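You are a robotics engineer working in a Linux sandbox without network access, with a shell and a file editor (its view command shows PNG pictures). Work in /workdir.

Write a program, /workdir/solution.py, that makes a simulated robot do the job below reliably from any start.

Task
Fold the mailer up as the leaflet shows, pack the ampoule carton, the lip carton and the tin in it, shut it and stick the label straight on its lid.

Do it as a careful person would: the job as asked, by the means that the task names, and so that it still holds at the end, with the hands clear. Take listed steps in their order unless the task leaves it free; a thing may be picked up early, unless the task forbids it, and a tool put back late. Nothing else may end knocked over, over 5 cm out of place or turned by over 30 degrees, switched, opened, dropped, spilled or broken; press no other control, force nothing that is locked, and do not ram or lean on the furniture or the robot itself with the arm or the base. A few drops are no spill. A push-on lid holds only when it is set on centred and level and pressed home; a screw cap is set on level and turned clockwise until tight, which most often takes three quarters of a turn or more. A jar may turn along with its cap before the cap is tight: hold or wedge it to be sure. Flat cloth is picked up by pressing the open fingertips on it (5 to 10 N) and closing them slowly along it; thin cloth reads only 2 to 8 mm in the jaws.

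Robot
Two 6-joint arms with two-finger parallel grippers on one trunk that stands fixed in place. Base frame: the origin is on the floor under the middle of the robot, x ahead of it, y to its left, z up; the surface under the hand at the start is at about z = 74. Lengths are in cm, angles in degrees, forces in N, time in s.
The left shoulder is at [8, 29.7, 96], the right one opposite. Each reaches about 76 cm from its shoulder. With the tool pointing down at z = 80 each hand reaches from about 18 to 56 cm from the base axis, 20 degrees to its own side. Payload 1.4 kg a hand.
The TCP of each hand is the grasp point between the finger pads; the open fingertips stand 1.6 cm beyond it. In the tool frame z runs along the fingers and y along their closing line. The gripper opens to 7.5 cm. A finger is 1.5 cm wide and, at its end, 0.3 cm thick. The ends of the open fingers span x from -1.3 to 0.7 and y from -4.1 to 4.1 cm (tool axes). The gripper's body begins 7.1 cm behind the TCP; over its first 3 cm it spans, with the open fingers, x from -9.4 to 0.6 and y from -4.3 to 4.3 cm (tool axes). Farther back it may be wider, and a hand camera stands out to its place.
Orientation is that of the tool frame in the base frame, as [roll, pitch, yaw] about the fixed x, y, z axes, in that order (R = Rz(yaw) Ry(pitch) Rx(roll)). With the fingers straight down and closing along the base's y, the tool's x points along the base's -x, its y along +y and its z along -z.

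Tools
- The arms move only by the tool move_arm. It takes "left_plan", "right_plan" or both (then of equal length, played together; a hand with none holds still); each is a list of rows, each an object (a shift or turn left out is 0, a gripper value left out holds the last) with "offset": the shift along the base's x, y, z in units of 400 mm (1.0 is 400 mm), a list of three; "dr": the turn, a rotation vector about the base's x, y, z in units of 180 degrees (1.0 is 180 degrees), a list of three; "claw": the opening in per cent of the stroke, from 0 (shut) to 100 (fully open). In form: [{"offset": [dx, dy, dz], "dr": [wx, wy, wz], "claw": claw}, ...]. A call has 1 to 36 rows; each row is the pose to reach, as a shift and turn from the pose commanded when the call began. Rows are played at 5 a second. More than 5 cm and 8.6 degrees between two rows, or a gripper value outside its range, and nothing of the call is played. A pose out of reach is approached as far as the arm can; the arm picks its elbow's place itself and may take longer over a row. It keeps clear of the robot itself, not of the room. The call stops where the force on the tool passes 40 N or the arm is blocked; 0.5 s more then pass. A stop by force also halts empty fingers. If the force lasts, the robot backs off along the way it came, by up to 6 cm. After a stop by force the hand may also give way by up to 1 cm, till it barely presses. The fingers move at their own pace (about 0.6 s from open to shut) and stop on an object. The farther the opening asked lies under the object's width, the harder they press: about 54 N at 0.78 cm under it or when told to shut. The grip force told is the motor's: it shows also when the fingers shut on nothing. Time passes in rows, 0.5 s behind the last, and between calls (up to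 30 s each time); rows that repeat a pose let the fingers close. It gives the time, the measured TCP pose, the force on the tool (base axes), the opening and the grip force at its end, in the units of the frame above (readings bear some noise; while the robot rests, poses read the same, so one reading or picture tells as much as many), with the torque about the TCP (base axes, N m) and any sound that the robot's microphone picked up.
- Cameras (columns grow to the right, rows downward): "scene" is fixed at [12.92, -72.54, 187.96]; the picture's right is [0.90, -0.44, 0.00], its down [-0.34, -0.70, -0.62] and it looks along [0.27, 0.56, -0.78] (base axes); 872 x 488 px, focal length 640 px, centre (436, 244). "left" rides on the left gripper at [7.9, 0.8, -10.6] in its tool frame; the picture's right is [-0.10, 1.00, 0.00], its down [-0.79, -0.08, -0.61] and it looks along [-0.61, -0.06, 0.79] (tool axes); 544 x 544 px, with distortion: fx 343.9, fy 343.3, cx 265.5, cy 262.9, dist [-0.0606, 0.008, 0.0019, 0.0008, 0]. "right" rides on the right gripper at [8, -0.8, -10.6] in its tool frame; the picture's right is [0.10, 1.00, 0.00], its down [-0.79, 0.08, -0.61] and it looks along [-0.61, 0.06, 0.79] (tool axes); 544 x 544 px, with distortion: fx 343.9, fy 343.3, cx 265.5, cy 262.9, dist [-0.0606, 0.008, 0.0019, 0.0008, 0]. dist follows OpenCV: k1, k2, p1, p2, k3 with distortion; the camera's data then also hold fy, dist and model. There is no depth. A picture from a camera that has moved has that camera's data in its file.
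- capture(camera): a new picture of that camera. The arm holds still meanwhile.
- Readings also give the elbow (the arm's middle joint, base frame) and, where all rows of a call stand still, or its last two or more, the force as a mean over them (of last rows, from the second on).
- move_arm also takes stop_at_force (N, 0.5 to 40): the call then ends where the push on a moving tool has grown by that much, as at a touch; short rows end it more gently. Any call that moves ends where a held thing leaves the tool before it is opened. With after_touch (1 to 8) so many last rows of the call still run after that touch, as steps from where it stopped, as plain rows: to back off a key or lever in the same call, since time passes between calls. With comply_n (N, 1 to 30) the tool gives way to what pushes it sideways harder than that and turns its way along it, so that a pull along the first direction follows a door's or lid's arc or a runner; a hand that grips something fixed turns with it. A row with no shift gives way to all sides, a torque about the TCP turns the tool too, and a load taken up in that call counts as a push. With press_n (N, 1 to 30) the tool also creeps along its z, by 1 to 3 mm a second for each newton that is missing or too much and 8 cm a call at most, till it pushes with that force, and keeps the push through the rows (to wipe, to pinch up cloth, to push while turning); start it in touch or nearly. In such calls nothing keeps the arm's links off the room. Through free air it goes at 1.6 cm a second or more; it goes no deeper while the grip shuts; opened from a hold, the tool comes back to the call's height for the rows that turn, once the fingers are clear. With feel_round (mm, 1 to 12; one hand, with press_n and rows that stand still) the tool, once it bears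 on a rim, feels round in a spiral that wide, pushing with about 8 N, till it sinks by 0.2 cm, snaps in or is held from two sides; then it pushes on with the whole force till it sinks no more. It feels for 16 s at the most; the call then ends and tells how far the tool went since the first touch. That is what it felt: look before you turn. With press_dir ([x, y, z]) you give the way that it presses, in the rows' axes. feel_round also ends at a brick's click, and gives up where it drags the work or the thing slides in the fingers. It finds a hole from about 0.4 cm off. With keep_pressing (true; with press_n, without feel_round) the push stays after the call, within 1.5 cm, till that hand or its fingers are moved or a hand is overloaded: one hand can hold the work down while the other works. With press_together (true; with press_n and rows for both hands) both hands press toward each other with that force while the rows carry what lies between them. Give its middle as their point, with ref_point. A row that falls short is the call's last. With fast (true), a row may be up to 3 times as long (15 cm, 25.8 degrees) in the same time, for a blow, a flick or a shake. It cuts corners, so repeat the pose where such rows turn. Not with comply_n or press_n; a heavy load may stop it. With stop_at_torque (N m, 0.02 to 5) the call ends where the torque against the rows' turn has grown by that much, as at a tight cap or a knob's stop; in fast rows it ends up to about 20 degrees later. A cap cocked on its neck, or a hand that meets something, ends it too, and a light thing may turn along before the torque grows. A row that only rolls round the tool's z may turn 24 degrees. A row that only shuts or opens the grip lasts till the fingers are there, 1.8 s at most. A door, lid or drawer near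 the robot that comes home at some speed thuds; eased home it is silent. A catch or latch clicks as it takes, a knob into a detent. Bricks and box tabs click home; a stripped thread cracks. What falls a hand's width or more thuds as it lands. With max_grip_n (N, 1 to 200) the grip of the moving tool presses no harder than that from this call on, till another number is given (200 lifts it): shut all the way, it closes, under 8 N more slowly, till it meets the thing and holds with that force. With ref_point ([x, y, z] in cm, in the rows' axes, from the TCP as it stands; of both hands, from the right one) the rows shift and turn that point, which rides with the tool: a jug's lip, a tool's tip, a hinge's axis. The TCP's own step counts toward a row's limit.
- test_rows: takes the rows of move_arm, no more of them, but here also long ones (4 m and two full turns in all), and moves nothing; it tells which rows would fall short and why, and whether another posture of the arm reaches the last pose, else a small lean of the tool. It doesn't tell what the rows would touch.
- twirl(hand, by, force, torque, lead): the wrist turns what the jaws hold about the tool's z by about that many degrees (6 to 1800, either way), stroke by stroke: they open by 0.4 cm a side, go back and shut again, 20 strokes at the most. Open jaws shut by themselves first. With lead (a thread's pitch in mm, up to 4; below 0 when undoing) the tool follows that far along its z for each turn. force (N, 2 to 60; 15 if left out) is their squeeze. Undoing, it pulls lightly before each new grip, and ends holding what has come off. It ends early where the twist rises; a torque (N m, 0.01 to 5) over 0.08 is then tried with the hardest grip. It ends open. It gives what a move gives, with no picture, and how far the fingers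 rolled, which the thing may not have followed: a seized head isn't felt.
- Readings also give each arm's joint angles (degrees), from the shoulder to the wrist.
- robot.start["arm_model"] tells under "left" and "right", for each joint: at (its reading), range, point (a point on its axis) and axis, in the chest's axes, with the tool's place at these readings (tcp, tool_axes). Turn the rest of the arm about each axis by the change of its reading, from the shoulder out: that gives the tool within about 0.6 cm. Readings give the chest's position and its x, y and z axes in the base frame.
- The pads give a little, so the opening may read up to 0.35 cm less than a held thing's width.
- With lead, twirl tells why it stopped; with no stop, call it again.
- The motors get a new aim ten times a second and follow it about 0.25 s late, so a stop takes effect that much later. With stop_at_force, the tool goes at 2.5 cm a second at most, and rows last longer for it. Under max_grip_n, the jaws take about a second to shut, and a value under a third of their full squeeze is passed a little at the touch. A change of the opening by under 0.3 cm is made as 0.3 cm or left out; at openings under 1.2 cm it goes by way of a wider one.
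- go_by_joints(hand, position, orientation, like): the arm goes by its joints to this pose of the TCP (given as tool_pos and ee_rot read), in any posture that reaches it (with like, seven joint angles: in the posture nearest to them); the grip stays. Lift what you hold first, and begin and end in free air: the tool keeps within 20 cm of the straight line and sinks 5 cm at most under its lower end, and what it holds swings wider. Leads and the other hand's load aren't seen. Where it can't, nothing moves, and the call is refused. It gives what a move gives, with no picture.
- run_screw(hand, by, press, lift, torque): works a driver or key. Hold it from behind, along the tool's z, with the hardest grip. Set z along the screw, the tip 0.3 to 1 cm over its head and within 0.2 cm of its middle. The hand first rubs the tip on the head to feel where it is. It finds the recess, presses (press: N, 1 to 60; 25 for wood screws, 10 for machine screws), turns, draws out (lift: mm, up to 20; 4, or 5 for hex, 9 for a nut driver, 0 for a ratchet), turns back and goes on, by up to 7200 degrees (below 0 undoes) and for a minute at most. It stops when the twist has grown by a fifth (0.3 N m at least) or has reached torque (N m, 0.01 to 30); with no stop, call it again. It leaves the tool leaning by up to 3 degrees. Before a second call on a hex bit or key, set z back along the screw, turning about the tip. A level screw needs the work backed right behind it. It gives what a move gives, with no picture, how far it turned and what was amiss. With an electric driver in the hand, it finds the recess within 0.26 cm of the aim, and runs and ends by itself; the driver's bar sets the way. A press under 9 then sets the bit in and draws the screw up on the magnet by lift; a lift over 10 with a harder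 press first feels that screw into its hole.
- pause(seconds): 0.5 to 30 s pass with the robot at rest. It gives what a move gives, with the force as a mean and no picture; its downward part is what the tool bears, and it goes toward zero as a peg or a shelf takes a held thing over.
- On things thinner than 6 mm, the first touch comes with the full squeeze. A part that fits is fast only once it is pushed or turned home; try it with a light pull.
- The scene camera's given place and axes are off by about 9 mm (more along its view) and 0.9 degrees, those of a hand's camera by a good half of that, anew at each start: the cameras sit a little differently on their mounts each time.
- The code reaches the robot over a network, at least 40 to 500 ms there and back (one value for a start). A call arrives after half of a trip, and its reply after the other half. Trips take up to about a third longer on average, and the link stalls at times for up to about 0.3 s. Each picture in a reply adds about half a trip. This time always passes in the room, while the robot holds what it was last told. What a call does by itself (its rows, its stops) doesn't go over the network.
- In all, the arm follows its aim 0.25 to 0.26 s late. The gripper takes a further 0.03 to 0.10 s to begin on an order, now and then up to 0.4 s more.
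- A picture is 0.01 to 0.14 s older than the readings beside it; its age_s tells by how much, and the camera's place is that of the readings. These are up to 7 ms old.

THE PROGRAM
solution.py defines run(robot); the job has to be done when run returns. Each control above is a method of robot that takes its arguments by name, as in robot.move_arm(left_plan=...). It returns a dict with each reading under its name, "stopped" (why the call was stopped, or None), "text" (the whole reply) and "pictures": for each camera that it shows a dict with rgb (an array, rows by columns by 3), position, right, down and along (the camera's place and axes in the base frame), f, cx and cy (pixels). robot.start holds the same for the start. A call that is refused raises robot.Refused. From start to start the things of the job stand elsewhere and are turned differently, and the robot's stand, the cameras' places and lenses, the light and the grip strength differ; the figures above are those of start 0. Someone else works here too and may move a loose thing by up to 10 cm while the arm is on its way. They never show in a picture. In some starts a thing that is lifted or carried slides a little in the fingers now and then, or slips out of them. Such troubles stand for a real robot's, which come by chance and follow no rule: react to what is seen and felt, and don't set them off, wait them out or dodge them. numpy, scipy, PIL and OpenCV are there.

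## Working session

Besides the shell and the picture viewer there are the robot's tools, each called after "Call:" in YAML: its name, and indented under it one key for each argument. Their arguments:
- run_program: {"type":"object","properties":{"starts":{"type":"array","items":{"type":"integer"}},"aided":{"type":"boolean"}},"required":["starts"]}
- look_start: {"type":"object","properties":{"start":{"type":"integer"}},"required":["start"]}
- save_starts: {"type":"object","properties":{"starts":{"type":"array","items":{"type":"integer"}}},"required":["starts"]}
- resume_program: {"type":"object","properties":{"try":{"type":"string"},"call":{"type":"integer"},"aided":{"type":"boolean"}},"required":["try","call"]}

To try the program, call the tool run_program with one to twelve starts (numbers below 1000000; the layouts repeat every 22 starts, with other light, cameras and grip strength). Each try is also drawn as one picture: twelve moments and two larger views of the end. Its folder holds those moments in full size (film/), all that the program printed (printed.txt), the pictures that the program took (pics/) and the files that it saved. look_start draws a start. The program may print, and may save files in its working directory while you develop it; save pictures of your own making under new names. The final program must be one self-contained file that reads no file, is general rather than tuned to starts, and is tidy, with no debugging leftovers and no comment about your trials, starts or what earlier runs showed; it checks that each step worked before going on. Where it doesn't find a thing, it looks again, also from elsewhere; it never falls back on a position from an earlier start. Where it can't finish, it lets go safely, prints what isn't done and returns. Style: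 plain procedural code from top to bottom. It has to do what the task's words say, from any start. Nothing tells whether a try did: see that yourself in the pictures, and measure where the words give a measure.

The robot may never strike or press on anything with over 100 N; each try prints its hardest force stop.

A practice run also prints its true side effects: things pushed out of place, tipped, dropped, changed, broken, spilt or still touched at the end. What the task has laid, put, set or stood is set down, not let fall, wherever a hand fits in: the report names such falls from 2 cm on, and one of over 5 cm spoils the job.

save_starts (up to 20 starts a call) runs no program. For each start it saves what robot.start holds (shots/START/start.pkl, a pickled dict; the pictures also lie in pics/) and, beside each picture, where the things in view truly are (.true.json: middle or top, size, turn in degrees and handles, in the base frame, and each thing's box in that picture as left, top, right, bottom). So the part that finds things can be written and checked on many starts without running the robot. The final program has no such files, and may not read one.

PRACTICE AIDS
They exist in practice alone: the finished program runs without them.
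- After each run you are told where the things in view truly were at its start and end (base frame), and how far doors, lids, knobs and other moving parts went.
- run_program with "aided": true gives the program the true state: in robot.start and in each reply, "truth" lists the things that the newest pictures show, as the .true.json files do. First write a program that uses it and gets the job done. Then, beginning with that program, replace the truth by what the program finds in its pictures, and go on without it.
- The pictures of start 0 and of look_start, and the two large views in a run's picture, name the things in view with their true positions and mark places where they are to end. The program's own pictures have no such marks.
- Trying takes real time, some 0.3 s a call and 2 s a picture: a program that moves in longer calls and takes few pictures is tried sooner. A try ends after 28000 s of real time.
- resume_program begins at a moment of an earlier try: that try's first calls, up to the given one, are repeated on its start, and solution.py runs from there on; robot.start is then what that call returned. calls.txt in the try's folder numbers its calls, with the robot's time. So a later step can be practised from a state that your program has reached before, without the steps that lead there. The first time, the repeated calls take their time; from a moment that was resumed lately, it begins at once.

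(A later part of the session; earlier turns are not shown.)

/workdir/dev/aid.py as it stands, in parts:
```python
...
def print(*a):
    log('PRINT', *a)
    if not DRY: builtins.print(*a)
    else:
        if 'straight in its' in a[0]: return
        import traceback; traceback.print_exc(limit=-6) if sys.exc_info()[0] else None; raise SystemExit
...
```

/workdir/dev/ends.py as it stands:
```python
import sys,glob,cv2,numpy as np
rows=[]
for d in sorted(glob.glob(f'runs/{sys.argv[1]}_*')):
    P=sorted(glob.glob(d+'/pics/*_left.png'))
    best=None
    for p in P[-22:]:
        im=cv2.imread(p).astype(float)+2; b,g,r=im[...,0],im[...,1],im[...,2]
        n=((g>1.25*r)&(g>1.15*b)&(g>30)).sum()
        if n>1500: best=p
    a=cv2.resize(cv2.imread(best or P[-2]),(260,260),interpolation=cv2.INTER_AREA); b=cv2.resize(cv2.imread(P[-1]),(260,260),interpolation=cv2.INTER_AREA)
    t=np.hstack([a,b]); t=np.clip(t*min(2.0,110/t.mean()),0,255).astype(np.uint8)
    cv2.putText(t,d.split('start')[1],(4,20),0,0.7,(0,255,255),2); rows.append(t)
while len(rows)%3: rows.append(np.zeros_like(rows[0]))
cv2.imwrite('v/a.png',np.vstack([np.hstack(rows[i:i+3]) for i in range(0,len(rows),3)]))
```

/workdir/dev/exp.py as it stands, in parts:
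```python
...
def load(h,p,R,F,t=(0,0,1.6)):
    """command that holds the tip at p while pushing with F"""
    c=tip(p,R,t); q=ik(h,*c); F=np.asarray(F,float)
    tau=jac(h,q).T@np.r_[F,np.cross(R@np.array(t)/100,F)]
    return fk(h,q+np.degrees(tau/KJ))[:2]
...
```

Call:
run_program:
  starts: [148,149,150,151,152,153,154,155,156,157]

```text
start 148: the program ran to its end; ended at 889 s after 479 calls; force stops 1, the hardest at 40 N; side effects: none; picture: runs/089_start148/film.png
truly, at the start (base frame, cm): mailer middle [41.1, -0.4, 74.1], turned -86.0 degrees; ampoule carton middle [37.7, 33.9, 75.2], turned 90.0 degrees; mailer inside top [41.5, -0.4, 74.3], turned -86.0 degrees; lip carton middle [55.7, 33.3, 75.2], turned 90.0 degrees; tin middle [48.4, 33.5, 75.2], turned 88.0 degrees; label middle [45.7, -34.3, 81.5], turned -93.0 degrees; mailer left inner wall middle [39.8, 20.7, 74.1], turned to 0.0 degrees (shut 90.0, open 0.0); mailer left wall top middle [40.0, 17.0, 74.1], turned to 0.0 degrees (shut 90.0, open 0.0); mailer left front ear middle [31.5, 11.5, 74.1], turned to -0.0 degrees (shut 90.0, open 0.0); label feeder middle [50.0, -34.5, 77.7], turned -93.0 degrees; mailer left outer wall middle [40.3, 13.3, 74.1], turned to -0.0 degrees (shut 90.0, open 0.0); goods tray middle [45.2, 33.6, 74.6], turned 88.0 degrees; mailer right inner wall middle [42.5, -21.5, 74.1], turned to 0.0 degrees (shut 90.0, open 0.0); mailer left back ear middle [49.2, 12.6, 74.1], turned to 0.0 degrees (shut 90.0, open 0.0); mailer right wall top middle [42.2, -17.9, 74.1], turned to 0.0 degrees (shut 90.0, open 0.0); mailer right front ear middle [33.0, -13.5, 74.1], turned to -0.0 degrees (shut 90.0, open 0.0)
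truly, at the end (base frame, cm): label middle [39.7, 0.3, 80.9], turned -92.0 degrees; mailer left wall top middle [39.5, 12.3, 81.0], turned to 90.0 degrees (shut 90.0, open 0.0); mailer left front ear middle [36.3, 12.3, 77.4], turned to 89.5 degrees (shut 90.0, open 0.0); mailer left outer wall middle [39.5, 12.7, 77.6], turned to 89.6 degrees (shut 90.0, open 0.0); mailer right wall top middle [39.6, -7.7, 80.9], turned to 92.2 degrees (shut 90.0, open 0.0); mailer left lid wing middle [39.7, 11.4, 78.2], turned to 91.9 degrees (shut 90.0, open 0.0); goods tray middle [45.2, 33.6, 74.6], turned 88.0 degrees; mailer right front ear middle [36.4, -7.7, 77.4], turned to 89.5 degrees (shut 90.0, open 0.0); mailer right outer wall middle [39.6, -8.0, 77.6], turned to 89.6 degrees (shut 90.0, open 0.0); label feeder middle [50.0, -34.5, 77.7], turned -93.0 degrees; mailer right inner wall middle [39.6, -7.3, 77.6], turned to 87.2 degrees (shut 90.0, open 0.0); mailer right lid wing middle [39.7, -6.3, 78.3], turned to 103.1 degrees (shut 90.0, open 0.0); mailer lid middle [39.6, 2.3, 80.7], turned to 91.3 degrees (shut 90.0, open 0.0); mailer front wall middle [33.9, 2.3, 77.5], turned to 89.3 degrees (shut 90.0, open 0.0); mailer tuck flap middle [34.2, 2.3, 77.4], turned to 88.3 degrees (shut 90.0, open 0.0); mailer back wall middle [45.1, 2.3, 77.6], turned to 91.1 degrees (shut 90.0, open 0.0)
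truly, parts that move: mailer left inner wall turns from 90 (shut) to 0 (open) degrees: 0 at the start, 0 to 110.6 on the way, 89.4 at the end; mailer left wall top turns from 90 (shut) to 0 (open) degrees: 0 at the start, -0.1 to 94.9 on the way, 90 at the end; mailer left front ear turns from 90 (shut) to 0 (open) degrees: -0 at the start, -75 to 172 on the way, 89.5 at the end; mailer left outer wall turns from 90 (shut) to 0 (open) degrees: -0 at the start, -0 to 90.3 on the way, 89.6 at the end; mailer right inner wall turns from 90 (shut) to 0 (open) degrees: 0 at the start, 0 to 110.5 on the way, 87.2 at the end; mailer left back ear turns from 90 (shut) to 0 (open) degrees: 0 at the start, 0 to 172 on the way, 89.5 at the end; mailer right wall top turns from 90 (shut) to 0 (open) degrees: 0 at the start, 0 to 94.6 on the way, 92.2 at the end; mailer right front ear turns from 90 (shut) to 0 (open) degrees: -0 at the start, -75 to 172 on the way, 89.5 at the end

start 149: the program ran to its end; ended at 867 s after 491 calls; force stops 1, the hardest at 40 N; side effects: none; picture: runs/089_start149/film.png
truly, at the start (base frame, cm): mailer middle [39.3, -9.8, 74.1], turned -70.0 degrees; ampoule carton middle [55.5, 29.3, 75.2], turned -85.0 degrees; mailer inside top [39.7, -9.7, 74.3], turned -70.0 degrees; lip carton middle [37.5, 28.3, 75.2], turned -85.0 degrees; tin middle [44.8, 28.7, 75.2], turned -87.0 degrees; label middle [47.2, -43.5, 81.5], turned -115.0 degrees; mailer front wall middle [30.8, -12.9, 74.1], turned to 0.0 degrees (shut 90.0, open 0.0); mailer left front ear middle [26.6, -1.1, 74.1], turned to -0.0 degrees (shut 90.0, open 0.0); mailer left outer wall middle [34.6, 3.1, 74.1], turned to -0.0 degrees (shut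 90.0, open 0.0); mailer right front ear middle [35.2, -24.6, 74.1], turned to -0.0 degrees (shut 90.0, open 0.0); mailer back wall middle [47.8, -6.7, 74.1], turned to -0.0 degrees (shut 90.0, open 0.0); mailer left wall top middle [33.3, 6.6, 74.1], turned to 0.0 degrees (shut 90.0, open 0.0); mailer right outer wall middle [44.0, -22.7, 74.1], turned to -0.0 degrees (shut 90.0, open 0.0); mailer left back ear middle [43.4, 5.0, 74.1], turned to 0.0 degrees (shut 90.0, open 0.0); mailer left inner wall middle [32.1, 10.1, 74.1], turned to 0.0 degrees (shut 90.0, open 0.0); mailer right wall top middle [45.3, -26.2, 74.1], turned to 0.0 degrees (shut 90.0, open 0.0)
truly, at the end (base frame, cm): mailer middle [38.1, -0.6, 74.1], turned -88.0 degrees; label middle [38.0, -3.0, 80.9], turned -88.0 degrees; mailer right wall top middle [38.4, -10.6, 80.9], turned to 92.4 degrees (shut 90.0, open 0.0); mailer left wall top middle [37.7, 9.4, 81.0], turned to 90.2 degrees (shut 90.0, open 0.0); mailer right front ear middle [35.3, -10.7, 77.4], turned to 89.5 degrees (shut 90.0, open 0.0); mailer right outer wall middle [38.5, -11.0, 77.6], turned to 89.6 degrees (shut 90.0, open 0.0); mailer right inner wall middle [38.4, -10.2, 77.6], turned to 87.0 degrees (shut 90.0, open 0.0); mailer right lid wing middle [38.5, -9.2, 78.3], turned to 103.2 degrees (shut 90.0, open 0.0); mailer left lid wing middle [37.9, 8.5, 78.2], turned to 92.7 degrees (shut 90.0, open 0.0); goods tray middle [48.0, 28.9, 74.6], turned -87.0 degrees; mailer lid middle [38.1, -0.6, 80.7], turned to 91.4 degrees (shut 90.0, open 0.0); mailer front wall middle [32.4, -0.8, 77.5], turned to 89.3 degrees (shut 90.0, open 0.0); mailer tuck flap middle [32.7, -0.8, 77.4], turned to 88.3 degrees (shut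 90.0, open 0.0); label feeder middle [51.1, -45.3, 77.7], turned -115.0 degrees; mailer back wall middle [43.7, -0.4, 77.6], turned to 91.0 degrees (shut 90.0, open 0.0)
truly, parts that move: mailer front wall turns from 90 (shut) to 0 (open) degrees: 0 at the start, 0 to 161 on the way, 89.3 at the end; mailer left front ear turns from 90 (shut) to 0 (open) degrees: -0 at the start, -76.5 to 172 on the way, 89.5 at the end; mailer left outer wall turns from 90 (shut) to 0 (open) degrees: -0 at the start, -0 to 90.4 on the way, 89.6 at the end; mailer right front ear turns from 90 (shut) to 0 (open) degrees: -0 at the start, -76.5 to 172 on the way, 89.5 at the end; mailer back wall turns from 90 (shut) to 0 (open) degrees: -0 at the start, -0.1 to 91.1 on the way, 91 at the end; mailer left wall top turns from 90 (shut) to 0 (open) degrees: 0 at the start, 0 to 94.3 on the way, 90.2 at the end; mailer right outer wall turns from 90 (shut) to 0 (open) degrees: -0 at the start, -0 to 90.2 on the way, 89.6 at the end; mailer left back ear turns from 90 (shut) to 0 (open) degrees: 0 at the start, 0 to 172 on the way, 89.5 at the end
Trying again, as a hand was stopped on its way.

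start 150: the program ran to its end; ended at 844 s after 459 calls; force stops 1, the hardest at 40 N; side effects: none; picture: runs/089_start150/film.png
truly, at the start (base frame, cm): mailer middle [38.3, 7.3, 74.1], turned -58.0 degrees; ampoule carton middle [36.5, 38.7, 75.2], turned 100.0 degrees; mailer inside top [38.6, 7.5, 74.3], turned -58.0 degrees; lip carton middle [54.3, 41.3, 75.2], turned 100.0 degrees; tin middle [47.1, 40.2, 75.2], turned 98.0 degrees; label middle [47.0, -36.0, 81.5], turned -71.0 degrees; mailer front wall middle [30.6, 2.5, 74.1], turned to 0.0 degrees (shut 90.0, open 0.0); mailer left back ear middle [39.2, 22.6, 74.1], turned to 0.0 degrees (shut 90.0, open 0.0); mailer left inner wall middle [27.0, 25.2, 74.1], turned to 0.0 degrees (shut 90.0, open 0.0); mailer left wall top middle [29.0, 22.1, 74.1], turned to 0.0 degrees (shut 90.0, open 0.0); mailer left outer wall middle [31.0, 18.9, 74.1], turned to -0.0 degrees (shut 90.0, open 0.0); mailer right front ear middle [37.4, -8.1, 74.1], turned to -0.0 degrees (shut 90.0, open 0.0); mailer left lid wing middle [47.2, 26.7, 74.1], turned to 0.0 degrees (shut 90.0, open 0.0); goods tray middle [43.9, 39.8, 74.6], turned 98.0 degrees; mailer left front ear middle [24.1, 13.1, 74.1], turned to -0.0 degrees (shut 90.0, open 0.0); mailer right outer wall middle [45.6, -4.4, 74.1], turned to -0.0 degrees (shut 90.0, open 0.0)
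truly, at the end (base frame, cm): mailer middle [36.4, 0.3, 74.1], turned -89.0 degrees; label middle [36.4, -2.2, 80.9], turned -88.0 degrees; mailer left wall top middle [36.2, 10.3, 81.0], turned to 90.4 degrees (shut 90.0, open 0.0); mailer right wall top middle [36.5, -9.7, 80.9], turned to 92.1 degrees (shut 90.0, open 0.0); mailer left outer wall middle [36.2, 10.7, 77.6], turned to 89.6 degrees (shut 90.0, open 0.0); mailer left lid wing middle [36.4, 9.4, 78.2], turned to 92.5 degrees (shut 90.0, open 0.0); mailer left inner wall middle [36.2, 9.9, 77.6], turned to 89.0 degrees (shut 90.0, open 0.0); mailer right front ear middle [33.4, -9.8, 77.4], turned to 89.5 degrees (shut 90.0, open 0.0); mailer right outer wall middle [36.5, -10.1, 77.6], turned to 89.6 degrees (shut 90.0, open 0.0); mailer right inner wall middle [36.5, -9.3, 77.6], turned to 87.3 degrees (shut 90.0, open 0.0); mailer right lid wing middle [36.7, -8.3, 78.3], turned to 103.2 degrees (shut 90.0, open 0.0); label feeder middle [51.0, -34.6, 77.7], turned -71.0 degrees; goods tray middle [44.0, 39.8, 74.6], turned 98.0 degrees; mailer lid middle [36.4, 0.3, 80.7], turned to 91.5 degrees (shut 90.0, open 0.0); mailer front wall middle [30.7, 0.2, 77.5], turned to 89.4 degrees (shut 90.0, open 0.0); mailer tuck flap middle [31.0, 0.2, 77.4], turned to 88.2 degrees (shut 90.0, open 0.0)
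truly, parts that move: mailer front wall turns from 90 (shut) to 0 (open) degrees: 0 at the start, 0 to 160.8 on the way, 89.4 at the end; mailer left back ear turns from 90 (shut) to 0 (open) degrees: 0 at the start, 0 to 172 on the way, 89.5 at the end; mailer left inner wall turns from 90 (shut) to 0 (open) degrees: 0 at the start, 0 to 108.1 on the way, 89 at the end; mailer left wall top turns from 90 (shut) to 0 (open) degrees: 0 at the start, 0 to 94.1 on the way, 90.4 at the end; mailer left outer wall turns from 90 (shut) to 0 (open) degrees: -0 at the start, -0 to 90.4 on the way, 89.6 at the end; mailer right front ear turns from 90 (shut) to 0 (open) degrees: -0 at the start, -76.1 to 172 on the way, 89.5 at the end; mailer left lid wing turns from 90 (shut) to 0 (open) degrees: 0 at the start, 0 to 172 on the way, 92.5 at the end; mailer left front ear turns from 90 (shut) to 0 (open) degrees: -0 at the start, -76.1 to 172 on the way, 89.5 at the end

start 151: the program ran to its end; ended at 919 s after 462 calls; force stops 1, the hardest at 40 N; side effects: none; picture: runs/089_start151/film.png
truly, at the start (base frame, cm): mailer middle [38.8, 5.8, 74.1], turned -109.0 degrees; ampoule carton middle [53.5, 42.0, 75.2], turned -68.0 degrees; mailer inside top [39.2, 5.7, 74.3], turned -109.0 degrees; lip carton middle [36.5, 35.9, 75.2], turned -68.0 degrees; tin middle [43.4, 38.4, 75.2], turned -70.0 degrees; label middle [46.3, -35.6, 81.5], turned -87.0 degrees; mailer right front ear middle [26.3, -3.2, 74.1], turned to -0.0 degrees (shut 90.0, open 0.0); mailer right outer wall middle [34.4, -7.2, 74.1], turned to -0.0 degrees (shut 90.0, open 0.0); mailer right wall top middle [33.2, -10.8, 74.1], turned to 0.0 degrees (shut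 90.0, open 0.0); mailer right inner wall middle [32.0, -14.2, 74.1], turned to 0.0 degrees (shut 90.0, open 0.0); mailer front wall middle [30.3, 8.7, 74.1], turned to 0.0 degrees (shut 90.0, open 0.0); mailer right back ear middle [43.2, -8.9, 74.1], turned to 0.0 degrees (shut 90.0, open 0.0); mailer left front ear middle [34.4, 20.5, 74.1], turned to -0.0 degrees (shut 90.0, open 0.0); mailer back wall middle [47.4, 2.9, 74.1], turned to -0.0 degrees (shut 90.0, open 0.0); mailer left wall top middle [44.4, 22.4, 74.1], turned to 0.0 degrees (shut 90.0, open 0.0); mailer left outer wall middle [43.2, 18.8, 74.1], turned to -0.0 degrees (shut 90.0, open 0.0)
truly, at the end (base frame, cm): mailer middle [37.9, 0.7, 74.1], turned -92.0 degrees; label middle [37.8, -1.8, 80.9], turned -92.0 degrees; mailer right wall top middle [37.6, -9.3, 80.9], turned to 92.1 degrees (shut 90.0, open 0.0); mailer right front ear middle [34.5, -9.3, 77.4], turned to 89.5 degrees (shut 90.0, open 0.0); mailer right outer wall middle [37.6, -9.7, 77.6], turned to 89.6 degrees (shut 90.0, open 0.0); mailer left lid wing middle [38.3, 9.7, 78.2], turned to 93.5 degrees (shut 90.0, open 0.0); mailer right inner wall middle [37.6, -9.0, 77.6], turned to 87.3 degrees (shut 90.0, open 0.0); mailer right lid wing middle [37.8, -8.0, 78.3], turned to 103.2 degrees (shut 90.0, open 0.0); label feeder middle [50.6, -35.4, 77.7], turned -87.0 degrees; goods tray middle [46.4, 39.6, 74.6], turned -70.0 degrees; mailer lid middle [37.9, 0.7, 80.7], turned to 91.3 degrees (shut 90.0, open 0.0); mailer front wall middle [32.2, 0.8, 77.5], turned to 89.3 degrees (shut 90.0, open 0.0); mailer tuck flap middle [32.5, 0.8, 77.4], turned to 88.3 degrees (shut 90.0, open 0.0); mailer back wall middle [43.5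, 0.5, 77.6], turned to 91.1 degrees (shut 90.0, open 0.0)
truly, parts that move: mailer right front ear turns from 90 (shut) to 0 (open) degrees: -0 at the start, -77.4 to 172 on the way, 89.5 at the end; mailer right outer wall turns from 90 (shut) to 0 (open) degrees: -0 at the start, -0 to 90.4 on the way, 89.6 at the end; mailer right wall top turns from 90 (shut) to 0 (open) degrees: 0 at the start, 0 to 94.3 on the way, 92.1 at the end; mailer right inner wall turns from 90 (shut) to 0 (open) degrees: 0 at the start, 0 to 109.4 on the way, 87.3 at the end; mailer front wall turns from 90 (shut) to 0 (open) degrees: 0 at the start, 0 to 161.2 on the way, 89.3 at the end; mailer right back ear turns from 90 (shut) to 0 (open) degrees: 0 at the start, 0 to 172 on the way, 89.5 at the end; mailer left front ear turns from 90 (shut) to 0 (open) degrees: -0 at the start, -77.4 to 172 on the way, 89.5 at the end; mailer back wall turns from 90 (shut) to 0 (open) degrees: -0 at the start, -0.1 to 91.1 on the way, 91.1 at the end

start 152: the program ran to its end; ended at 978 s after 512 calls; force stops 1, the hardest at 40 N; side effects: none; picture: runs/089_start152/film.png
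truly, at the start (base frame, cm): mailer middle [47.5, 1.1, 74.1], turned 9.0 degrees; ampoule carton middle [54.5, 43.5, 75.2], turned -88.0 degrees; mailer inside top [47.5, 1.5, 74.3], turned 9.0 degrees; lip carton middle [36.5, 43.5, 75.2], turned -88.0 degrees; tin middle [43.8, 43.5, 75.2], turned -90.0 degrees; label middle [45.9, -29.1, 81.5], turned -95.0 degrees; label feeder middle [50.2, -29.4, 77.7], turned -95.0 degrees; goods tray middle [47.0, 43.5, 74.6], turned -90.0 degrees; mailer left front ear middle [36.6, -9.7, 74.1], turned to -0.0 degrees (shut 90.0, open 0.0); mailer tuck flap middle [43.3, 27.2, 74.1], turned to -0.0 degrees (shut 90.0, open 0.0); mailer front wall middle [49.0, -7.8, 74.1], turned to 0.0 degrees (shut 90.0, open 0.0); mailer left lid wing middle [33.1, 17.0, 74.1], turned to 0.0 degrees (shut 90.0, open 0.0); mailer left inner wall middle [26.6, -2.2, 74.1], turned to 0.0 degrees (shut 90.0, open 0.0); mailer left wall top middle [30.3, -1.7, 74.1], turned to 0.0 degrees (shut 90.0, open 0.0); mailer left outer wall middle [34.0, -1.1, 74.1], turned to -0.0 degrees (shut 90.0, open 0.0)
truly, at the end (base frame, cm): mailer middle [39.8, 3.5, 74.1], turned -89.0 degrees; label middle [39.7, 1.3, 80.9], turned -89.0 degrees; mailer left wall top middle [39.6, 13.5, 81.0], turned to 89.5 degrees (shut 90.0, open 0.0); mailer left outer wall middle [39.6, 13.8, 77.6], turned to 89.6 degrees (shut 90.0, open 0.0); mailer left lid wing middle [39.8, 12.5, 78.2], turned to 93.6 degrees (shut 90.0, open 0.0); label feeder middle [50.2, -29.4, 77.7], turned -95.0 degrees; mailer right wall top middle [40.0, -6.6, 80.9], turned to 92.3 degrees (shut 90.0, open 0.0); mailer right front ear middle [36.8, -6.6, 77.4], turned to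 89.5 degrees (shut 90.0, open 0.0); mailer right outer wall middle [40.0, -6.9, 77.6], turned to 89.6 degrees (shut 90.0, open 0.0); mailer lid middle [39.9, 3.5, 80.7], turned to 91.5 degrees (shut 90.0, open 0.0); mailer right inner wall middle [40.0, -6.2, 77.6], turned to 87.1 degrees (shut 90.0, open 0.0); mailer right lid wing middle [40.1, -5.2, 78.3], turned to 103.2 degrees (shut 90.0, open 0.0); mailer front wall middle [34.1, 3.3, 77.5], turned to 89.4 degrees (shut 90.0, open 0.0); mailer tuck flap middle [34.4, 3.4, 77.4], turned to 88.1 degrees (shut 90.0, open 0.0); goods tray middle [47.0, 43.5, 74.6], turned -90.0 degrees; mailer back wall middle [45.4, 3.6, 77.6], turned to 90.9 degrees (shut 90.0, open 0.0)
truly, parts that move: mailer left front ear turns from 90 (shut) to 0 (open) degrees: -0 at the start, -73.9 to 172 on the way, 89.5 at the end; mailer tuck flap turns from 90 (shut) to 0 (open) degrees: -0 at the start, -0 to 128.2 on the way, 88.1 at the end; mailer front wall turns from 90 (shut) to 0 (open) degrees: 0 at the start, 0 to 160.4 on the way, 89.4 at the end; mailer left lid wing turns from 90 (shut) to 0 (open) degrees: 0 at the start, 0 to 172 on the way, 93.6 at the end; mailer left inner wall turns from 90 (shut) to 0 (open) degrees: 0 at the start, -0.1 to 111.5 on the way, 89.9 at the end; mailer left wall top turns from 90 (shut) to 0 (open) degrees: 0 at the start, -0.3 to 94.9 on the way, 89.5 at the end; mailer left outer wall turns from 90 (shut) to 0 (open) degrees: -0 at the start, -0.1 to 90.4 on the way, 89.6 at the end; mailer lid turns from 90 (shut) to 0 (open) degrees: -0 at the start, -1.1 to 91.5 on the way, 91.5 at the end

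start 153: the program ran to its end; ended at 831 s after 467 calls; force stops 2, the hardest at 40 N; side effects: none; picture: runs/089_start153/film.png
truly, at the start (base frame, cm): mailer middle [47.3, 1.8, 74.1], turned -95.0 degrees; ampoule carton middle [64.5, 38.5, 75.2], turned -88.0 degrees; mailer inside top [47.7, 1.7, 74.3], turned -95.0 degrees; lip carton middle [46.5, 38.5, 75.2], turned -88.0 degrees; tin middle [53.8, 38.5, 75.2], turned -90.0 degrees; label middle [56.9, -31.7, 81.5], turned -93.0 degrees; mailer right inner wall middle [45.6, -19.3, 74.1], turned to 0.0 degrees (shut 90.0, open 0.0); mailer right wall top middle [45.9, -15.7, 74.1], turned to 0.0 degrees (shut 90.0, open 0.0); label feeder middle [61.2, -31.9, 77.7], turned -93.0 degrees; mailer right front ear middle [37.4, -10.0, 74.1], turned to -0.0 degrees (shut 90.0, open 0.0); mailer right outer wall middle [46.2, -11.9, 74.1], turned to -0.0 degrees (shut 90.0, open 0.0); mailer right back ear middle [55.2, -11.4, 74.1], turned to 0.0 degrees (shut 90.0, open 0.0)
truly, at the end (base frame, cm): label middle [40.9, 0.3, 80.9], turned -89.0 degrees; mailer left wall top middle [40.7, 12.4, 81.0], turned to 90.4 degrees (shut 90.0, open 0.0); mailer left outer wall middle [40.7, 12.8, 77.6], turned to 89.6 degrees (shut 90.0, open 0.0); mailer left inner wall middle [40.7, 12.0, 77.6], turned to 89.0 degrees (shut 90.0, open 0.0); mailer right wall top middle [41.0, -7.6, 80.9], turned to 92.5 degrees (shut 90.0, open 0.0); mailer right front ear middle [37.8, -7.7, 77.4], turned to 89.5 degrees (shut 90.0, open 0.0); mailer right outer wall middle [41.0, -8.0, 77.6], turned to 89.6 degrees (shut 90.0, open 0.0); mailer right inner wall middle [41.0, -7.2, 77.6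], turned to 86.9 degrees (shut 90.0, open 0.0); mailer right lid wing middle [41.1, -6.2, 78.3], turned to 103.1 degrees (shut 90.0, open 0.0); mailer lid middle [40.9, 2.4, 80.7], turned to 91.4 degrees (shut 90.0, open 0.0); mailer front wall middle [35.2, 2.3, 77.5], turned to 89.3 degrees (shut 90.0, open 0.0); mailer tuck flap middle [35.5, 2.3, 77.4], turned to 88.2 degrees (shut 90.0, open 0.0); mailer back wall middle [46.4, 2.5, 77.6], turned to 91.0 degrees (shut 90.0, open 0.0); goods tray middle [57.0, 38.5, 74.6], turned -90.0 degrees; label feeder middle [61.2, -31.9, 77.7], turned -93.0 degrees
truly, parts that move: mailer right inner wall turns from 90 (shut) to 0 (open) degrees: 0 at the start, -0.3 to 111.1 on the way, 86.9 at the end; mailer right wall top turns from 90 (shut) to 0 (open) degrees: 0 at the start, -0.2 to 94.4 on the way, 92.5 at the end; mailer right front ear turns from 90 (shut) to 0 (open) degrees: -0 at the start, -76.3 to 172 on the way, 89.5 at the end; mailer right outer wall turns from 90 (shut) to 0 (open) degrees: -0 at the start, -0 to 90.4 on the way, 89.6 at the end; mailer right back ear turns from 90 (shut) to 0 (open) degrees: 0 at the start, 0 to 172 on the way, 89.5 at the end; mailer left front ear turns from 90 (shut) to 0 (open) degrees: -0 at the start, -76.3 to 172 on the way, 89.5 at the end; mailer left inner wall turns from 90 (shut) to 0 (open) degrees: 0 at the start, 0 to 110.6 on the way, 89 at the end; mailer left wall top turns from 90 (shut) to 0 (open) degrees: 0 at the start, 0 to 94 on the way, 90.4 at the end

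start 154: the program ran to its end; ended at 897 s after 505 calls; force stops 0; side effects: none; picture: runs/089_start154/film.png
truly, at the start (base frame, cm): mailer middle [41.0, 0.2, 74.1], turned -74.0 degrees; ampoule carton middle [59.5, 38.5, 75.2], turned -88.0 degrees; mailer inside top [41.4, 0.3, 74.3], turned -74.0 degrees; lip carton middle [41.5, 38.5, 75.2], turned -88.0 degrees; tin middle [48.8, 38.5, 75.2], turned -90.0 degrees; label middle [50.7, -33.2, 81.5], turned -111.0 degrees; mailer front wall middle [32.3, -2.3, 74.1], turned to 0.0 degrees (shut 90.0, open 0.0); mailer right front ear middle [35.9, -14.3, 74.1], turned to -0.0 degrees (shut 90.0, open 0.0); mailer right outer wall middle [44.8, -13.1, 74.1], turned to -0.0 degrees (shut 90.0, open 0.0); mailer right wall top middle [45.8, -16.6, 74.1], turned to 0.0 degrees (shut 90.0, open 0.0); mailer left front ear middle [29.0, 9.7, 74.1], turned to -0.0 degrees (shut 90.0, open 0.0); mailer right inner wall middle [46.9, -20.2, 74.1], turned to 0.0 degrees (shut 90.0, open 0.0); mailer back wall middle [49.7, 2.7, 74.1], turned to -0.0 degrees (shut 90.0, open 0.0); mailer right back ear middle [53.0, -9.4, 74.1], turned to 0.0 degrees (shut 90.0, open 0.0); mailer left outer wall middle [37.2, 13.4, 74.1], turned to -0.0 degrees (shut 90.0, open 0.0); mailer left wall top middle [36.1, 17.0, 74.1], turned to 0.0 degrees (shut 90.0, open 0.0)
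truly, at the end (base frame, cm): label middle [35.6, -1.0, 80.9], turned -88.0 degrees; mailer left wall top middle [35.1, 11.5, 81.0], turned to 88.9 degrees (shut 90.0, open 0.0); mailer right wall top middle [36.0, -8.5, 80.9], turned to 92.8 degrees (shut 90.0, open 0.0); mailer left lid wing middle [35.3, 10.6, 78.2], turned to 91.6 degrees (shut 90.0, open 0.0); mailer left inner wall middle [35.1, 11.1, 77.6], turned to 90.5 degrees (shut 90.0, open 0.0); mailer right front ear middle [32.8, -8.7, 77.4], turned to 89.5 degrees (shut 90.0, open 0.0); mailer right outer wall middle [36.0, -8.9, 77.6], turned to 89.6 degrees (shut 90.0, open 0.0); mailer right inner wall middle [36.0, -8.2, 77.6], turned to 86.6 degrees (shut 90.0, open 0.0); mailer right lid wing middle [36.1, -7.1, 78.3], turned to 103.2 degrees (shut 90.0, open 0.0); mailer lid middle [35.6, 1.5, 80.7], turned to 91.3 degrees (shut 90.0, open 0.0); label feeder middle [54.7, -34.8, 77.7], turned -111.0 degrees; mailer front wall middle [29.9, 1.2, 77.5], turned to 89.3 degrees (shut 90.0, open 0.0); mailer tuck flap middle [30.2, 1.2, 77.4], turned to 88.3 degrees (shut 90.0, open 0.0); goods tray middle [52.0, 38.5, 74.6], turned -90.0 degrees; mailer back wall middle [41.1, 1.7, 77.6], turned to 91.1 degrees (shut 90.0, open 0.0)
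truly, parts that move: mailer front wall turns from 90 (shut) to 0 (open) degrees: 0 at the start, 0 to 160.6 on the way, 89.3 at the end; mailer right front ear turns from 90 (shut) to 0 (open) degrees: -0 at the start, -75.1 to 172 on the way, 89.5 at the end; mailer right outer wall turns from 90 (shut) to 0 (open) degrees: -0 at the start, -0 to 90.4 on the way, 89.6 at the end; mailer right wall top turns from 90 (shut) to 0 (open) degrees: 0 at the start, 0 to 94.3 on the way, 92.8 at the end; mailer left front ear turns from 90 (shut) to 0 (open) degrees: -0 at the start, -75.1 to 172 on the way, 89.5 at the end; mailer right inner wall turns from 90 (shut) to 0 (open) degrees: 0 at the start, 0 to 104.2 on the way, 86.6 at the end; mailer back wall turns from 90 (shut) to 0 (open) degrees: -0 at the start, -0.2 to 91.1 on the way, 91.1 at the end; mailer right back ear turns from 90 (shut) to 0 (open) degrees: 0 at the start, 0 to 172 on the way, 89.5 at the end
Trying again, as the left hand missed the tin.

start 155: the program ran to its end; ended at 910 s after 468 calls; force stops 2, the hardest at 40 N; side effects: none; picture: runs/089_start155/film.png
truly, at the start (base frame, cm): mailer middle [40.7, -3.7, 74.1], turned -99.0 degrees; ampoule carton middle [54.5, 28.5, 75.2], turned -88.0 degrees; mailer inside top [41.1, -3.8, 74.3], turned -99.0 degrees; lip carton middle [36.5, 28.5, 75.2], turned -88.0 degrees; tin middle [43.8, 28.5, 75.2], turned -90.0 degrees; label middle [47.0, -42.6, 81.5], turned -90.0 degrees; label feeder middle [51.3, -42.6, 77.7], turned -90.0 degrees; mailer right inner wall middle [37.5, -24.7, 74.1], turned to 0.0 degrees (shut 90.0, open 0.0); mailer right wall top middle [38.1, -21.0, 74.1], turned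 to 0.0 degrees (shut 90.0, open 0.0); mailer right outer wall middle [38.7, -17.3, 74.1], turned to -0.0 degrees (shut 90.0, open 0.0); mailer right front ear middle [30.0, -14.8, 74.1], turned to -0.0 degrees (shut 90.0, open 0.0); goods tray middle [47.0, 28.5, 74.6], turned -90.0 degrees; mailer right back ear middle [47.6, -17.4, 74.1], turned to 0.0 degrees (shut 90.0, open 0.0)
truly, at the end (base frame, cm): label middle [38.5, -2.4, 80.9], turned -87.0 degrees; mailer left wall top middle [38.9, 10.1, 81.0], turned to 88.9 degrees (shut 90.0, open 0.0); mailer right wall top middle [39.6, -9.9, 80.9], turned to 92.5 degrees (shut 90.0, open 0.0); mailer right front ear middle [36.5, -10.0, 77.4], turned to 89.5 degrees (shut 90.0, open 0.0); mailer right outer wall middle [39.7, -10.3, 77.6], turned to 89.6 degrees (shut 90.0, open 0.0); mailer left inner wall middle [38.9, 9.7, 77.6], turned to 90.5 degrees (shut 90.0, open 0.0); mailer right inner wall middle [39.6, -9.5, 77.6], turned to 86.9 degrees (shut 90.0, open 0.0); goods tray middle [47.0, 28.5, 74.6], turned -90.0 degrees; mailer right lid wing middle [39.7, -8.5, 78.3], turned to 103.2 degrees (shut 90.0, open 0.0); label feeder middle [51.3, -42.6, 77.7], turned -90.0 degrees; mailer lid middle [39.3, 0.1, 80.7], turned to 91.4 degrees (shut 90.0, open 0.0); mailer front wall middle [33.6, -0.1, 77.5], turned to 89.3 degrees (shut 90.0, open 0.0); mailer tuck flap middle [33.9, -0.1, 77.4], turned to 88.2 degrees (shut 90.0, open 0.0); mailer back wall middle [44.8, 0.3, 77.6], turned to 91.0 degrees (shut 90.0, open 0.0)
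truly, parts that move: mailer right inner wall turns from 90 (shut) to 0 (open) degrees: 0 at the start, -0.1 to 107.5 on the way, 86.9 at the end; mailer right wall top turns from 90 (shut) to 0 (open) degrees: 0 at the start, -0.1 to 94.9 on the way, 92.5 at the end; mailer right outer wall turns from 90 (shut) to 0 (open) degrees: -0 at the start, -0 to 90.4 on the way, 89.6 at the end; mailer right front ear turns from 90 (shut) to 0 (open) degrees: -0 at the start, -76.8 to 172 on the way, 89.5 at the end; mailer right back ear turns from 90 (shut) to 0 (open) degrees: 0 at the start, 0 to 172 on the way, 89.5 at the end; mailer left inner wall turns from 90 (shut) to 0 (open) degrees: 0 at the start, 0 to 111.4 on the way, 90.5 at the end; mailer left wall top turns from 90 (shut) to 0 (open) degrees: 0 at the start, 0 to 94.2 on the way, 88.9 at the end; mailer left front ear turns from 90 (shut) to 0 (open) degrees: -0 at the start, -76.8 to 172 on the way, 89.5 at the end

start 156: the program ran to its end; ended at 939 s after 535 calls; force stops 0; side effects: none; picture: runs/089_start156/film.png
truly, at the start (base frame, cm): mailer middle [33.9, -6.2, 74.1], turned -92.0 degrees; ampoule carton middle [49.5, 28.5, 75.2], turned -88.0 degrees; mailer inside top [34.3, -6.2, 74.3], turned -92.0 degrees; lip carton middle [31.5, 28.5, 75.2], turned -88.0 degrees; tin middle [38.8, 28.5, 75.2], turned -90.0 degrees; label middle [41.7, -43.3, 81.5], turned -69.0 degrees; mailer right outer wall middle [33.4, -19.9, 74.1], turned to -0.0 degrees (shut 90.0, open 0.0); mailer front wall middle [24.9, -5.9, 74.1], turned to 0.0 degrees (shut 90.0, open 0.0); mailer right front ear middle [24.6, -18.4, 74.1], turned to -0.0 degrees (shut 90.0,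 open 0.0); mailer right wall top middle [33.3, -23.6, 74.1], turned to 0.0 degrees (shut 90.0, open 0.0); mailer left wall top middle [34.5, 11.3, 74.1], turned to 0.0 degrees (shut 90.0, open 0.0); mailer left inner wall middle [34.7, 15.0, 74.1], turned to 0.0 degrees (shut 90.0, open 0.0); mailer back wall middle [43.0, -6.5, 74.1], turned to -0.0 degrees (shut 90.0, open 0.0); mailer right back ear middle [42.4, -19.0, 74.1], turned to 0.0 degrees (shut 90.0, open 0.0); mailer left outer wall middle [34.4, 7.6, 74.1], turned to -0.0 degrees (shut 90.0, open 0.0); mailer left front ear middle [25.5, 6.6, 74.1], turned to -0.0 degrees (shut 90.0, open 0.0)
truly, at the end (base frame, cm): mailer middle [37.7, 0.3, 74.1], turned -90.0 degrees; label middle [37.7, -1.9, 80.9], turned -92.0 degrees; mailer left wall top middle [37.8, 10.3, 81.0], turned to 90.2 degrees (shut 90.0, open 0.0); mailer right wall top middle [37.6, -9.8, 80.9], turned to 92.1 degrees (shut 90.0, open 0.0); goods tray middle [42.1, 28.5, 74.6], turned -90.0 degrees; mailer right front ear middle [34.5, -9.7, 77.4], turned to 89.5 degrees (shut 90.0, open 0.0); mailer left outer wall middle [37.8, 10.6, 77.6], turned to 89.6 degrees (shut 90.0, open 0.0); mailer right outer wall middle [37.6, -10.1, 77.6], turned to 89.6 degrees (shut 90.0, open 0.0); mailer left lid wing middle [37.9, 9.4, 78.2], turned to 91.8 degrees (shut 90.0, open 0.0); mailer left inner wall middle [37.8, 9.9, 77.6], turned to 89.2 degrees (shut 90.0, open 0.0); mailer right inner wall middle [37.6, -9.4, 77.6], turned to 87.3 degrees (shut 90.0, open 0.0); mailer right lid wing middle [37.8, -8.4, 78.3], turned to 103.2 degrees (shut 90.0, open 0.0); label feeder middle [45.7, -41.8, 77.7], turned -69.0 degrees; mailer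 lid middle [37.7, 0.3, 80.7], turned to 91.3 degrees (shut 90.0, open 0.0); mailer front wall middle [32.0, 0.3, 77.5], turned to 89.3 degrees (shut 90.0, open 0.0); mailer tuck flap middle [32.3, 0.3, 77.4], turned to 88.3 degrees (shut 90.0, open 0.0)
truly, parts that move: mailer right outer wall turns from 90 (shut) to 0 (open) degrees: -0 at the start, -0 to 90.4 on the way, 89.6 at the end; mailer front wall turns from 90 (shut) to 0 (open) degrees: 0 at the start, 0 to 160.7 on the way, 89.3 at the end; mailer right front ear turns from 90 (shut) to 0 (open) degrees: -0 at the start, -75.4 to 172 on the way, 89.5 at the end; mailer right wall top turns from 90 (shut) to 0 (open) degrees: 0 at the start, 0 to 94.1 on the way, 92.1 at the end; mailer left wall top turns from 90 (shut) to 0 (open) degrees: 0 at the start, 0 to 94.9 on the way, 90.2 at the end; mailer left inner wall turns from 90 (shut) to 0 (open) degrees: 0 at the start, 0 to 110.6 on the way, 89.2 at the end; mailer back wall turns from 90 (shut) to 0 (open) degrees: -0 at the start, -0.4 to 91.1 on the way, 91.1 at the end; mailer right back ear turns from 90 (shut) to 0 (open) degrees: 0 at the start, 0 to 172 on the way, 89.5 at the end
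Trying again, as the right hand missed the front wall.
Trying again, as the left hand missed the tin.

start 157: the program ran to its end; ended at 845 s after 482 calls; force stops 1, the hardest at 40 N; side effects: none; picture: runs/089_start157/film.png
truly, at the start (base frame, cm): mailer middle [33.4, -3.6, 74.1], turned -97.0 degrees; ampoule carton middle [31.8, 30.9, 75.2], turned 92.0 degrees; mailer inside top [33.8, -3.7, 74.3], turned -97.0 degrees; lip carton middle [49.8, 31.0, 75.2], turned 92.0 degrees; tin middle [42.5, 31.0, 75.2], turned 90.0 degrees; label middle [41.6, -39.6, 81.5], turned -84.0 degrees; mailer left inner wall middle [36.1, 17.4, 74.1], turned to 0.0 degrees (shut 90.0, open 0.0); goods tray middle [39.3, 30.9, 74.6], turned 90.0 degrees; mailer left wall top middle [35.6, 13.7, 74.1], turned to 0.0 degrees (shut 90.0, open 0.0); mailer left outer wall middle [35.2, 10.0, 74.1], turned to -0.0 degrees (shut 90.0, open 0.0); mailer front wall middle [24.5, -2.5, 74.1], turned to 0.0 degrees (shut 90.0, open 0.0); mailer left back ear middle [43.9, 7.7, 74.1], turned to 0.0 degrees (shut 90.0, open 0.0); mailer left front ear middle [26.2, 9.9, 74.1], turned to -0.0 degrees (shut 90.0, open 0.0); mailer right front ear middle [23.0, -14.9, 74.1], turned to -0.0 degrees (shut 90.0, open 0.0); mailer right outer wall middle [31.7, -17.3, 74.1], turned to -0.0 degrees (shut 90.0, open 0.0); mailer right wall top middle [31.2, -21.0, 74.1], turned to 0.0 degrees (shut 90.0, open 0.0)
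truly, at the end (base frame, cm): label middle [37.9, -1.7, 80.9], turned -90.0 degrees; mailer right wall top middle [38.4, -9.8, 80.9], turned to 92.3 degrees (shut 90.0, open 0.0); mailer left wall top middle [37.8, 10.2, 81.0], turned to 89.8 degrees (shut 90.0, open 0.0); mailer right front ear middle [35.2, -9.9, 77.4], turned to 89.5 degrees (shut 90.0, open 0.0); mailer left front ear middle [34.7, 10.1, 77.4], turned to 89.5 degrees (shut 90.0, open 0.0); mailer right outer wall middle [38.4, -10.2, 77.6], turned to 89.6 degrees (shut 90.0, open 0.0); mailer left outer wall middle [37.8, 10.5, 77.6], turned to 89.6 degrees (shut 90.0, open 0.0); mailer right inner wall middle [38.4, -9.4, 77.6], turned to 87.1 degrees (shut 90.0, open 0.0); mailer left lid wing middle [38.0, 9.3, 78.2], turned to 92.0 degrees (shut 90.0, open 0.0); mailer left inner wall middle [37.8, 9.8, 77.6], turned to 89.6 degrees (shut 90.0, open 0.0); mailer right lid wing middle [38.5, -8.4, 78.3], turned to 103.2 degrees (shut 90.0, open 0.0); label feeder middle [45.9, -39.2, 77.7], turned -84.0 degrees; mailer lid middle [38.1, 0.2, 80.7], turned to 91.3 degrees (shut 90.0, open 0.0); mailer front wall middle [32.4, 0.0, 77.5], turned to 89.3 degrees (shut 90.0, open 0.0); mailer tuck flap middle [32.7, 0.0, 77.4], turned to 88.3 degrees (shut 90.0, open 0.0); mailer back wall middle [43.7, 0.3, 77.6], turned to 91.1 degrees (shut 90.0, open 0.0)
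truly, parts that move: mailer left inner wall turns from 90 (shut) to 0 (open) degrees: 0 at the start, 0 to 110.7 on the way, 89.6 at the end; mailer left wall top turns from 90 (shut) to 0 (open) degrees: 0 at the start, 0 to 94.2 on the way, 89.8 at the end; mailer left outer wall turns from 90 (shut) to 0 (open) degrees: -0 at the start, -0 to 90.4 on the way, 89.6 at the end; mailer front wall turns from 90 (shut) to 0 (open) degrees: 0 at the start, 0 to 161 on the way, 89.3 at the end; mailer left back ear turns from 90 (shut) to 0 (open) degrees: 0 at the start, -0.1 to 172 on the way, 89.5 at the end; mailer left front ear turns from 90 (shut) to 0 (open) degrees: -0 at the start, -76.7 to 172 on the way, 89.5 at the end; mailer right front ear turns from 90 (shut) to 0 (open) degrees: -0 at the start, -76.7 to 172 on the way, 89.5 at the end; mailer right outer wall turns from 90 (shut) to 0 (open) degrees: -0 at the start, -0.1 to 90.4 on the way, 89.6 at the end
```

```bash
cd /workdir && for d in runs/089_*; do echo "$d: $(cat $d/printed.txt | tr '\n' '|')"; done; python3 - <<'E'
s=open('dev/ends.py').read()
s=s.replace("        if n>1500: best=p","        m=((b>1.6*r)&(b>1.15*g)&(b>30)).sum()\n        if n>4000 and m>300: best=p")
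open('dev/ends.py','w').write(s)
E
python3 dev/ends.py 089
```

```text
runs/089_start148: 
runs/089_start149: Trying again, as a hand was stopped on its way.|
runs/089_start150: 
runs/089_start151: 
runs/089_start152: 
runs/089_start153: 
runs/089_start154: Trying again, as the left hand missed the tin.|
runs/089_start155: 
runs/089_start156: Trying again, as the right hand missed the front wall.|Trying again, as the left hand missed the tin.|
runs/089_start157: 
```

View /workdir/v/a.png

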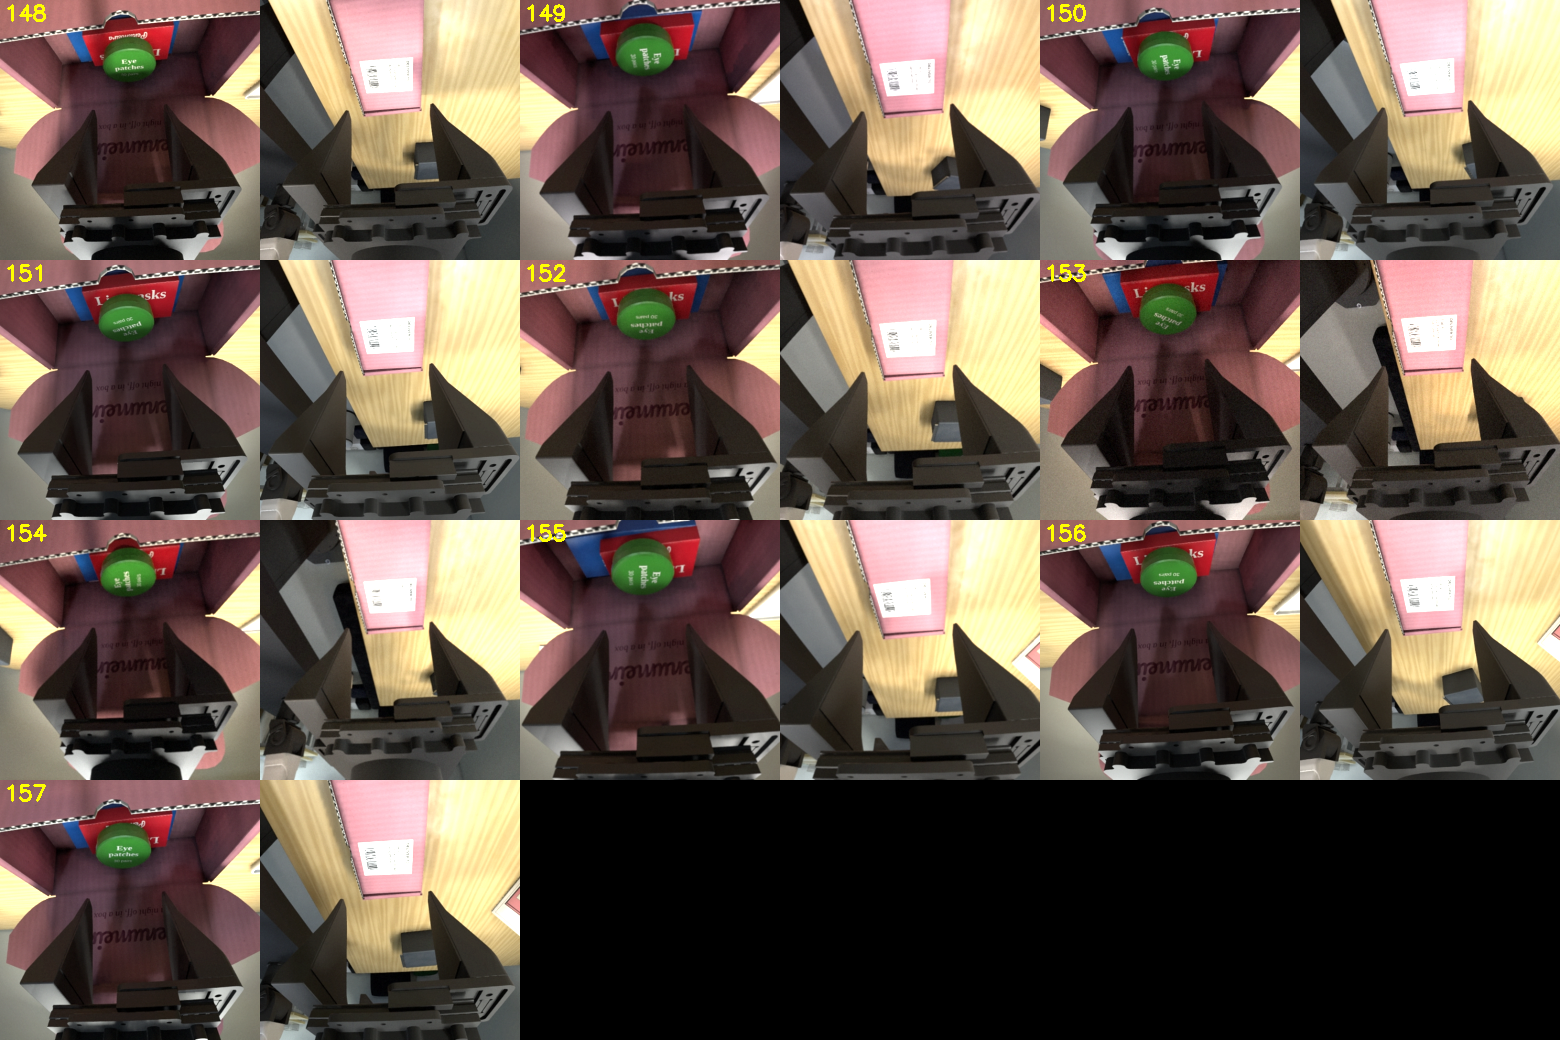

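```bash
cd /workdir; python3 - <<'E'
import glob,cv2,numpy as np,json
rows=[]
for k in (154,156):
    P=sorted(glob.glob(f'runs/089_start{k}/pics/*_left.png'))
    sel=[]
    for p in P[-24:-7]:
        j=json.load(open(p[:-4]+'.json')); 
        if j['position'][1]>20: sel.append((p,j['position']))
    sel=sel[-6:]
    r=[]
    for p,pos in sel:
        t=cv2.resize(cv2.imread(p),(260,260),interpolation=cv2.INTER_AREA); t=np.clip(t*min(2.0,90/t.mean()),0,255).astype(np.uint8)
        cv2.putText(t,f'{k} '+p.split('/')[-1][:3],(4,20),0,0.6,(0,255,255),2); r.append(t); print(k,p,pos)
    while len(r)<6: r.append(np.zeros_like(r[0]))
    rows.append(np.hstack(r))
cv2.imwrite('v/a.png',np.vstack(rows))
E
```

```text
154 runs/089_start154/pics/401_left.png [25.79, 25.06, 91.05]
154 runs/089_start154/pics/405_left.png [41.83, 50.89, 90.35]
154 runs/089_start154/pics/419_left.png [45.95, 51.15, 88.33]
154 runs/089_start154/pics/428_left.png [24.02, 34.24, 112.11]
154 runs/089_start154/pics/436_left.png [37.68, 26.12, 105.53]
154 runs/089_start154/pics/441_left.png [51.71, 24.5, 88.47]
156 runs/089_start156/pics/400_left.png [37.38, 25.68, 105.56]
156 runs/089_start156/pics/416_left.png [36.6, 29.37, 90.72]
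156 runs/089_start156/pics/449_left.png [36.1, 41.21, 88.79]
156 runs/089_start156/pics/458_left.png [23.97, 33.94, 111.87]
156 runs/089_start156/pics/467_left.png [37.59, 25.7, 105.41]
156 runs/089_start156/pics/472_left.png [33.06, 27.73, 88.19]
```

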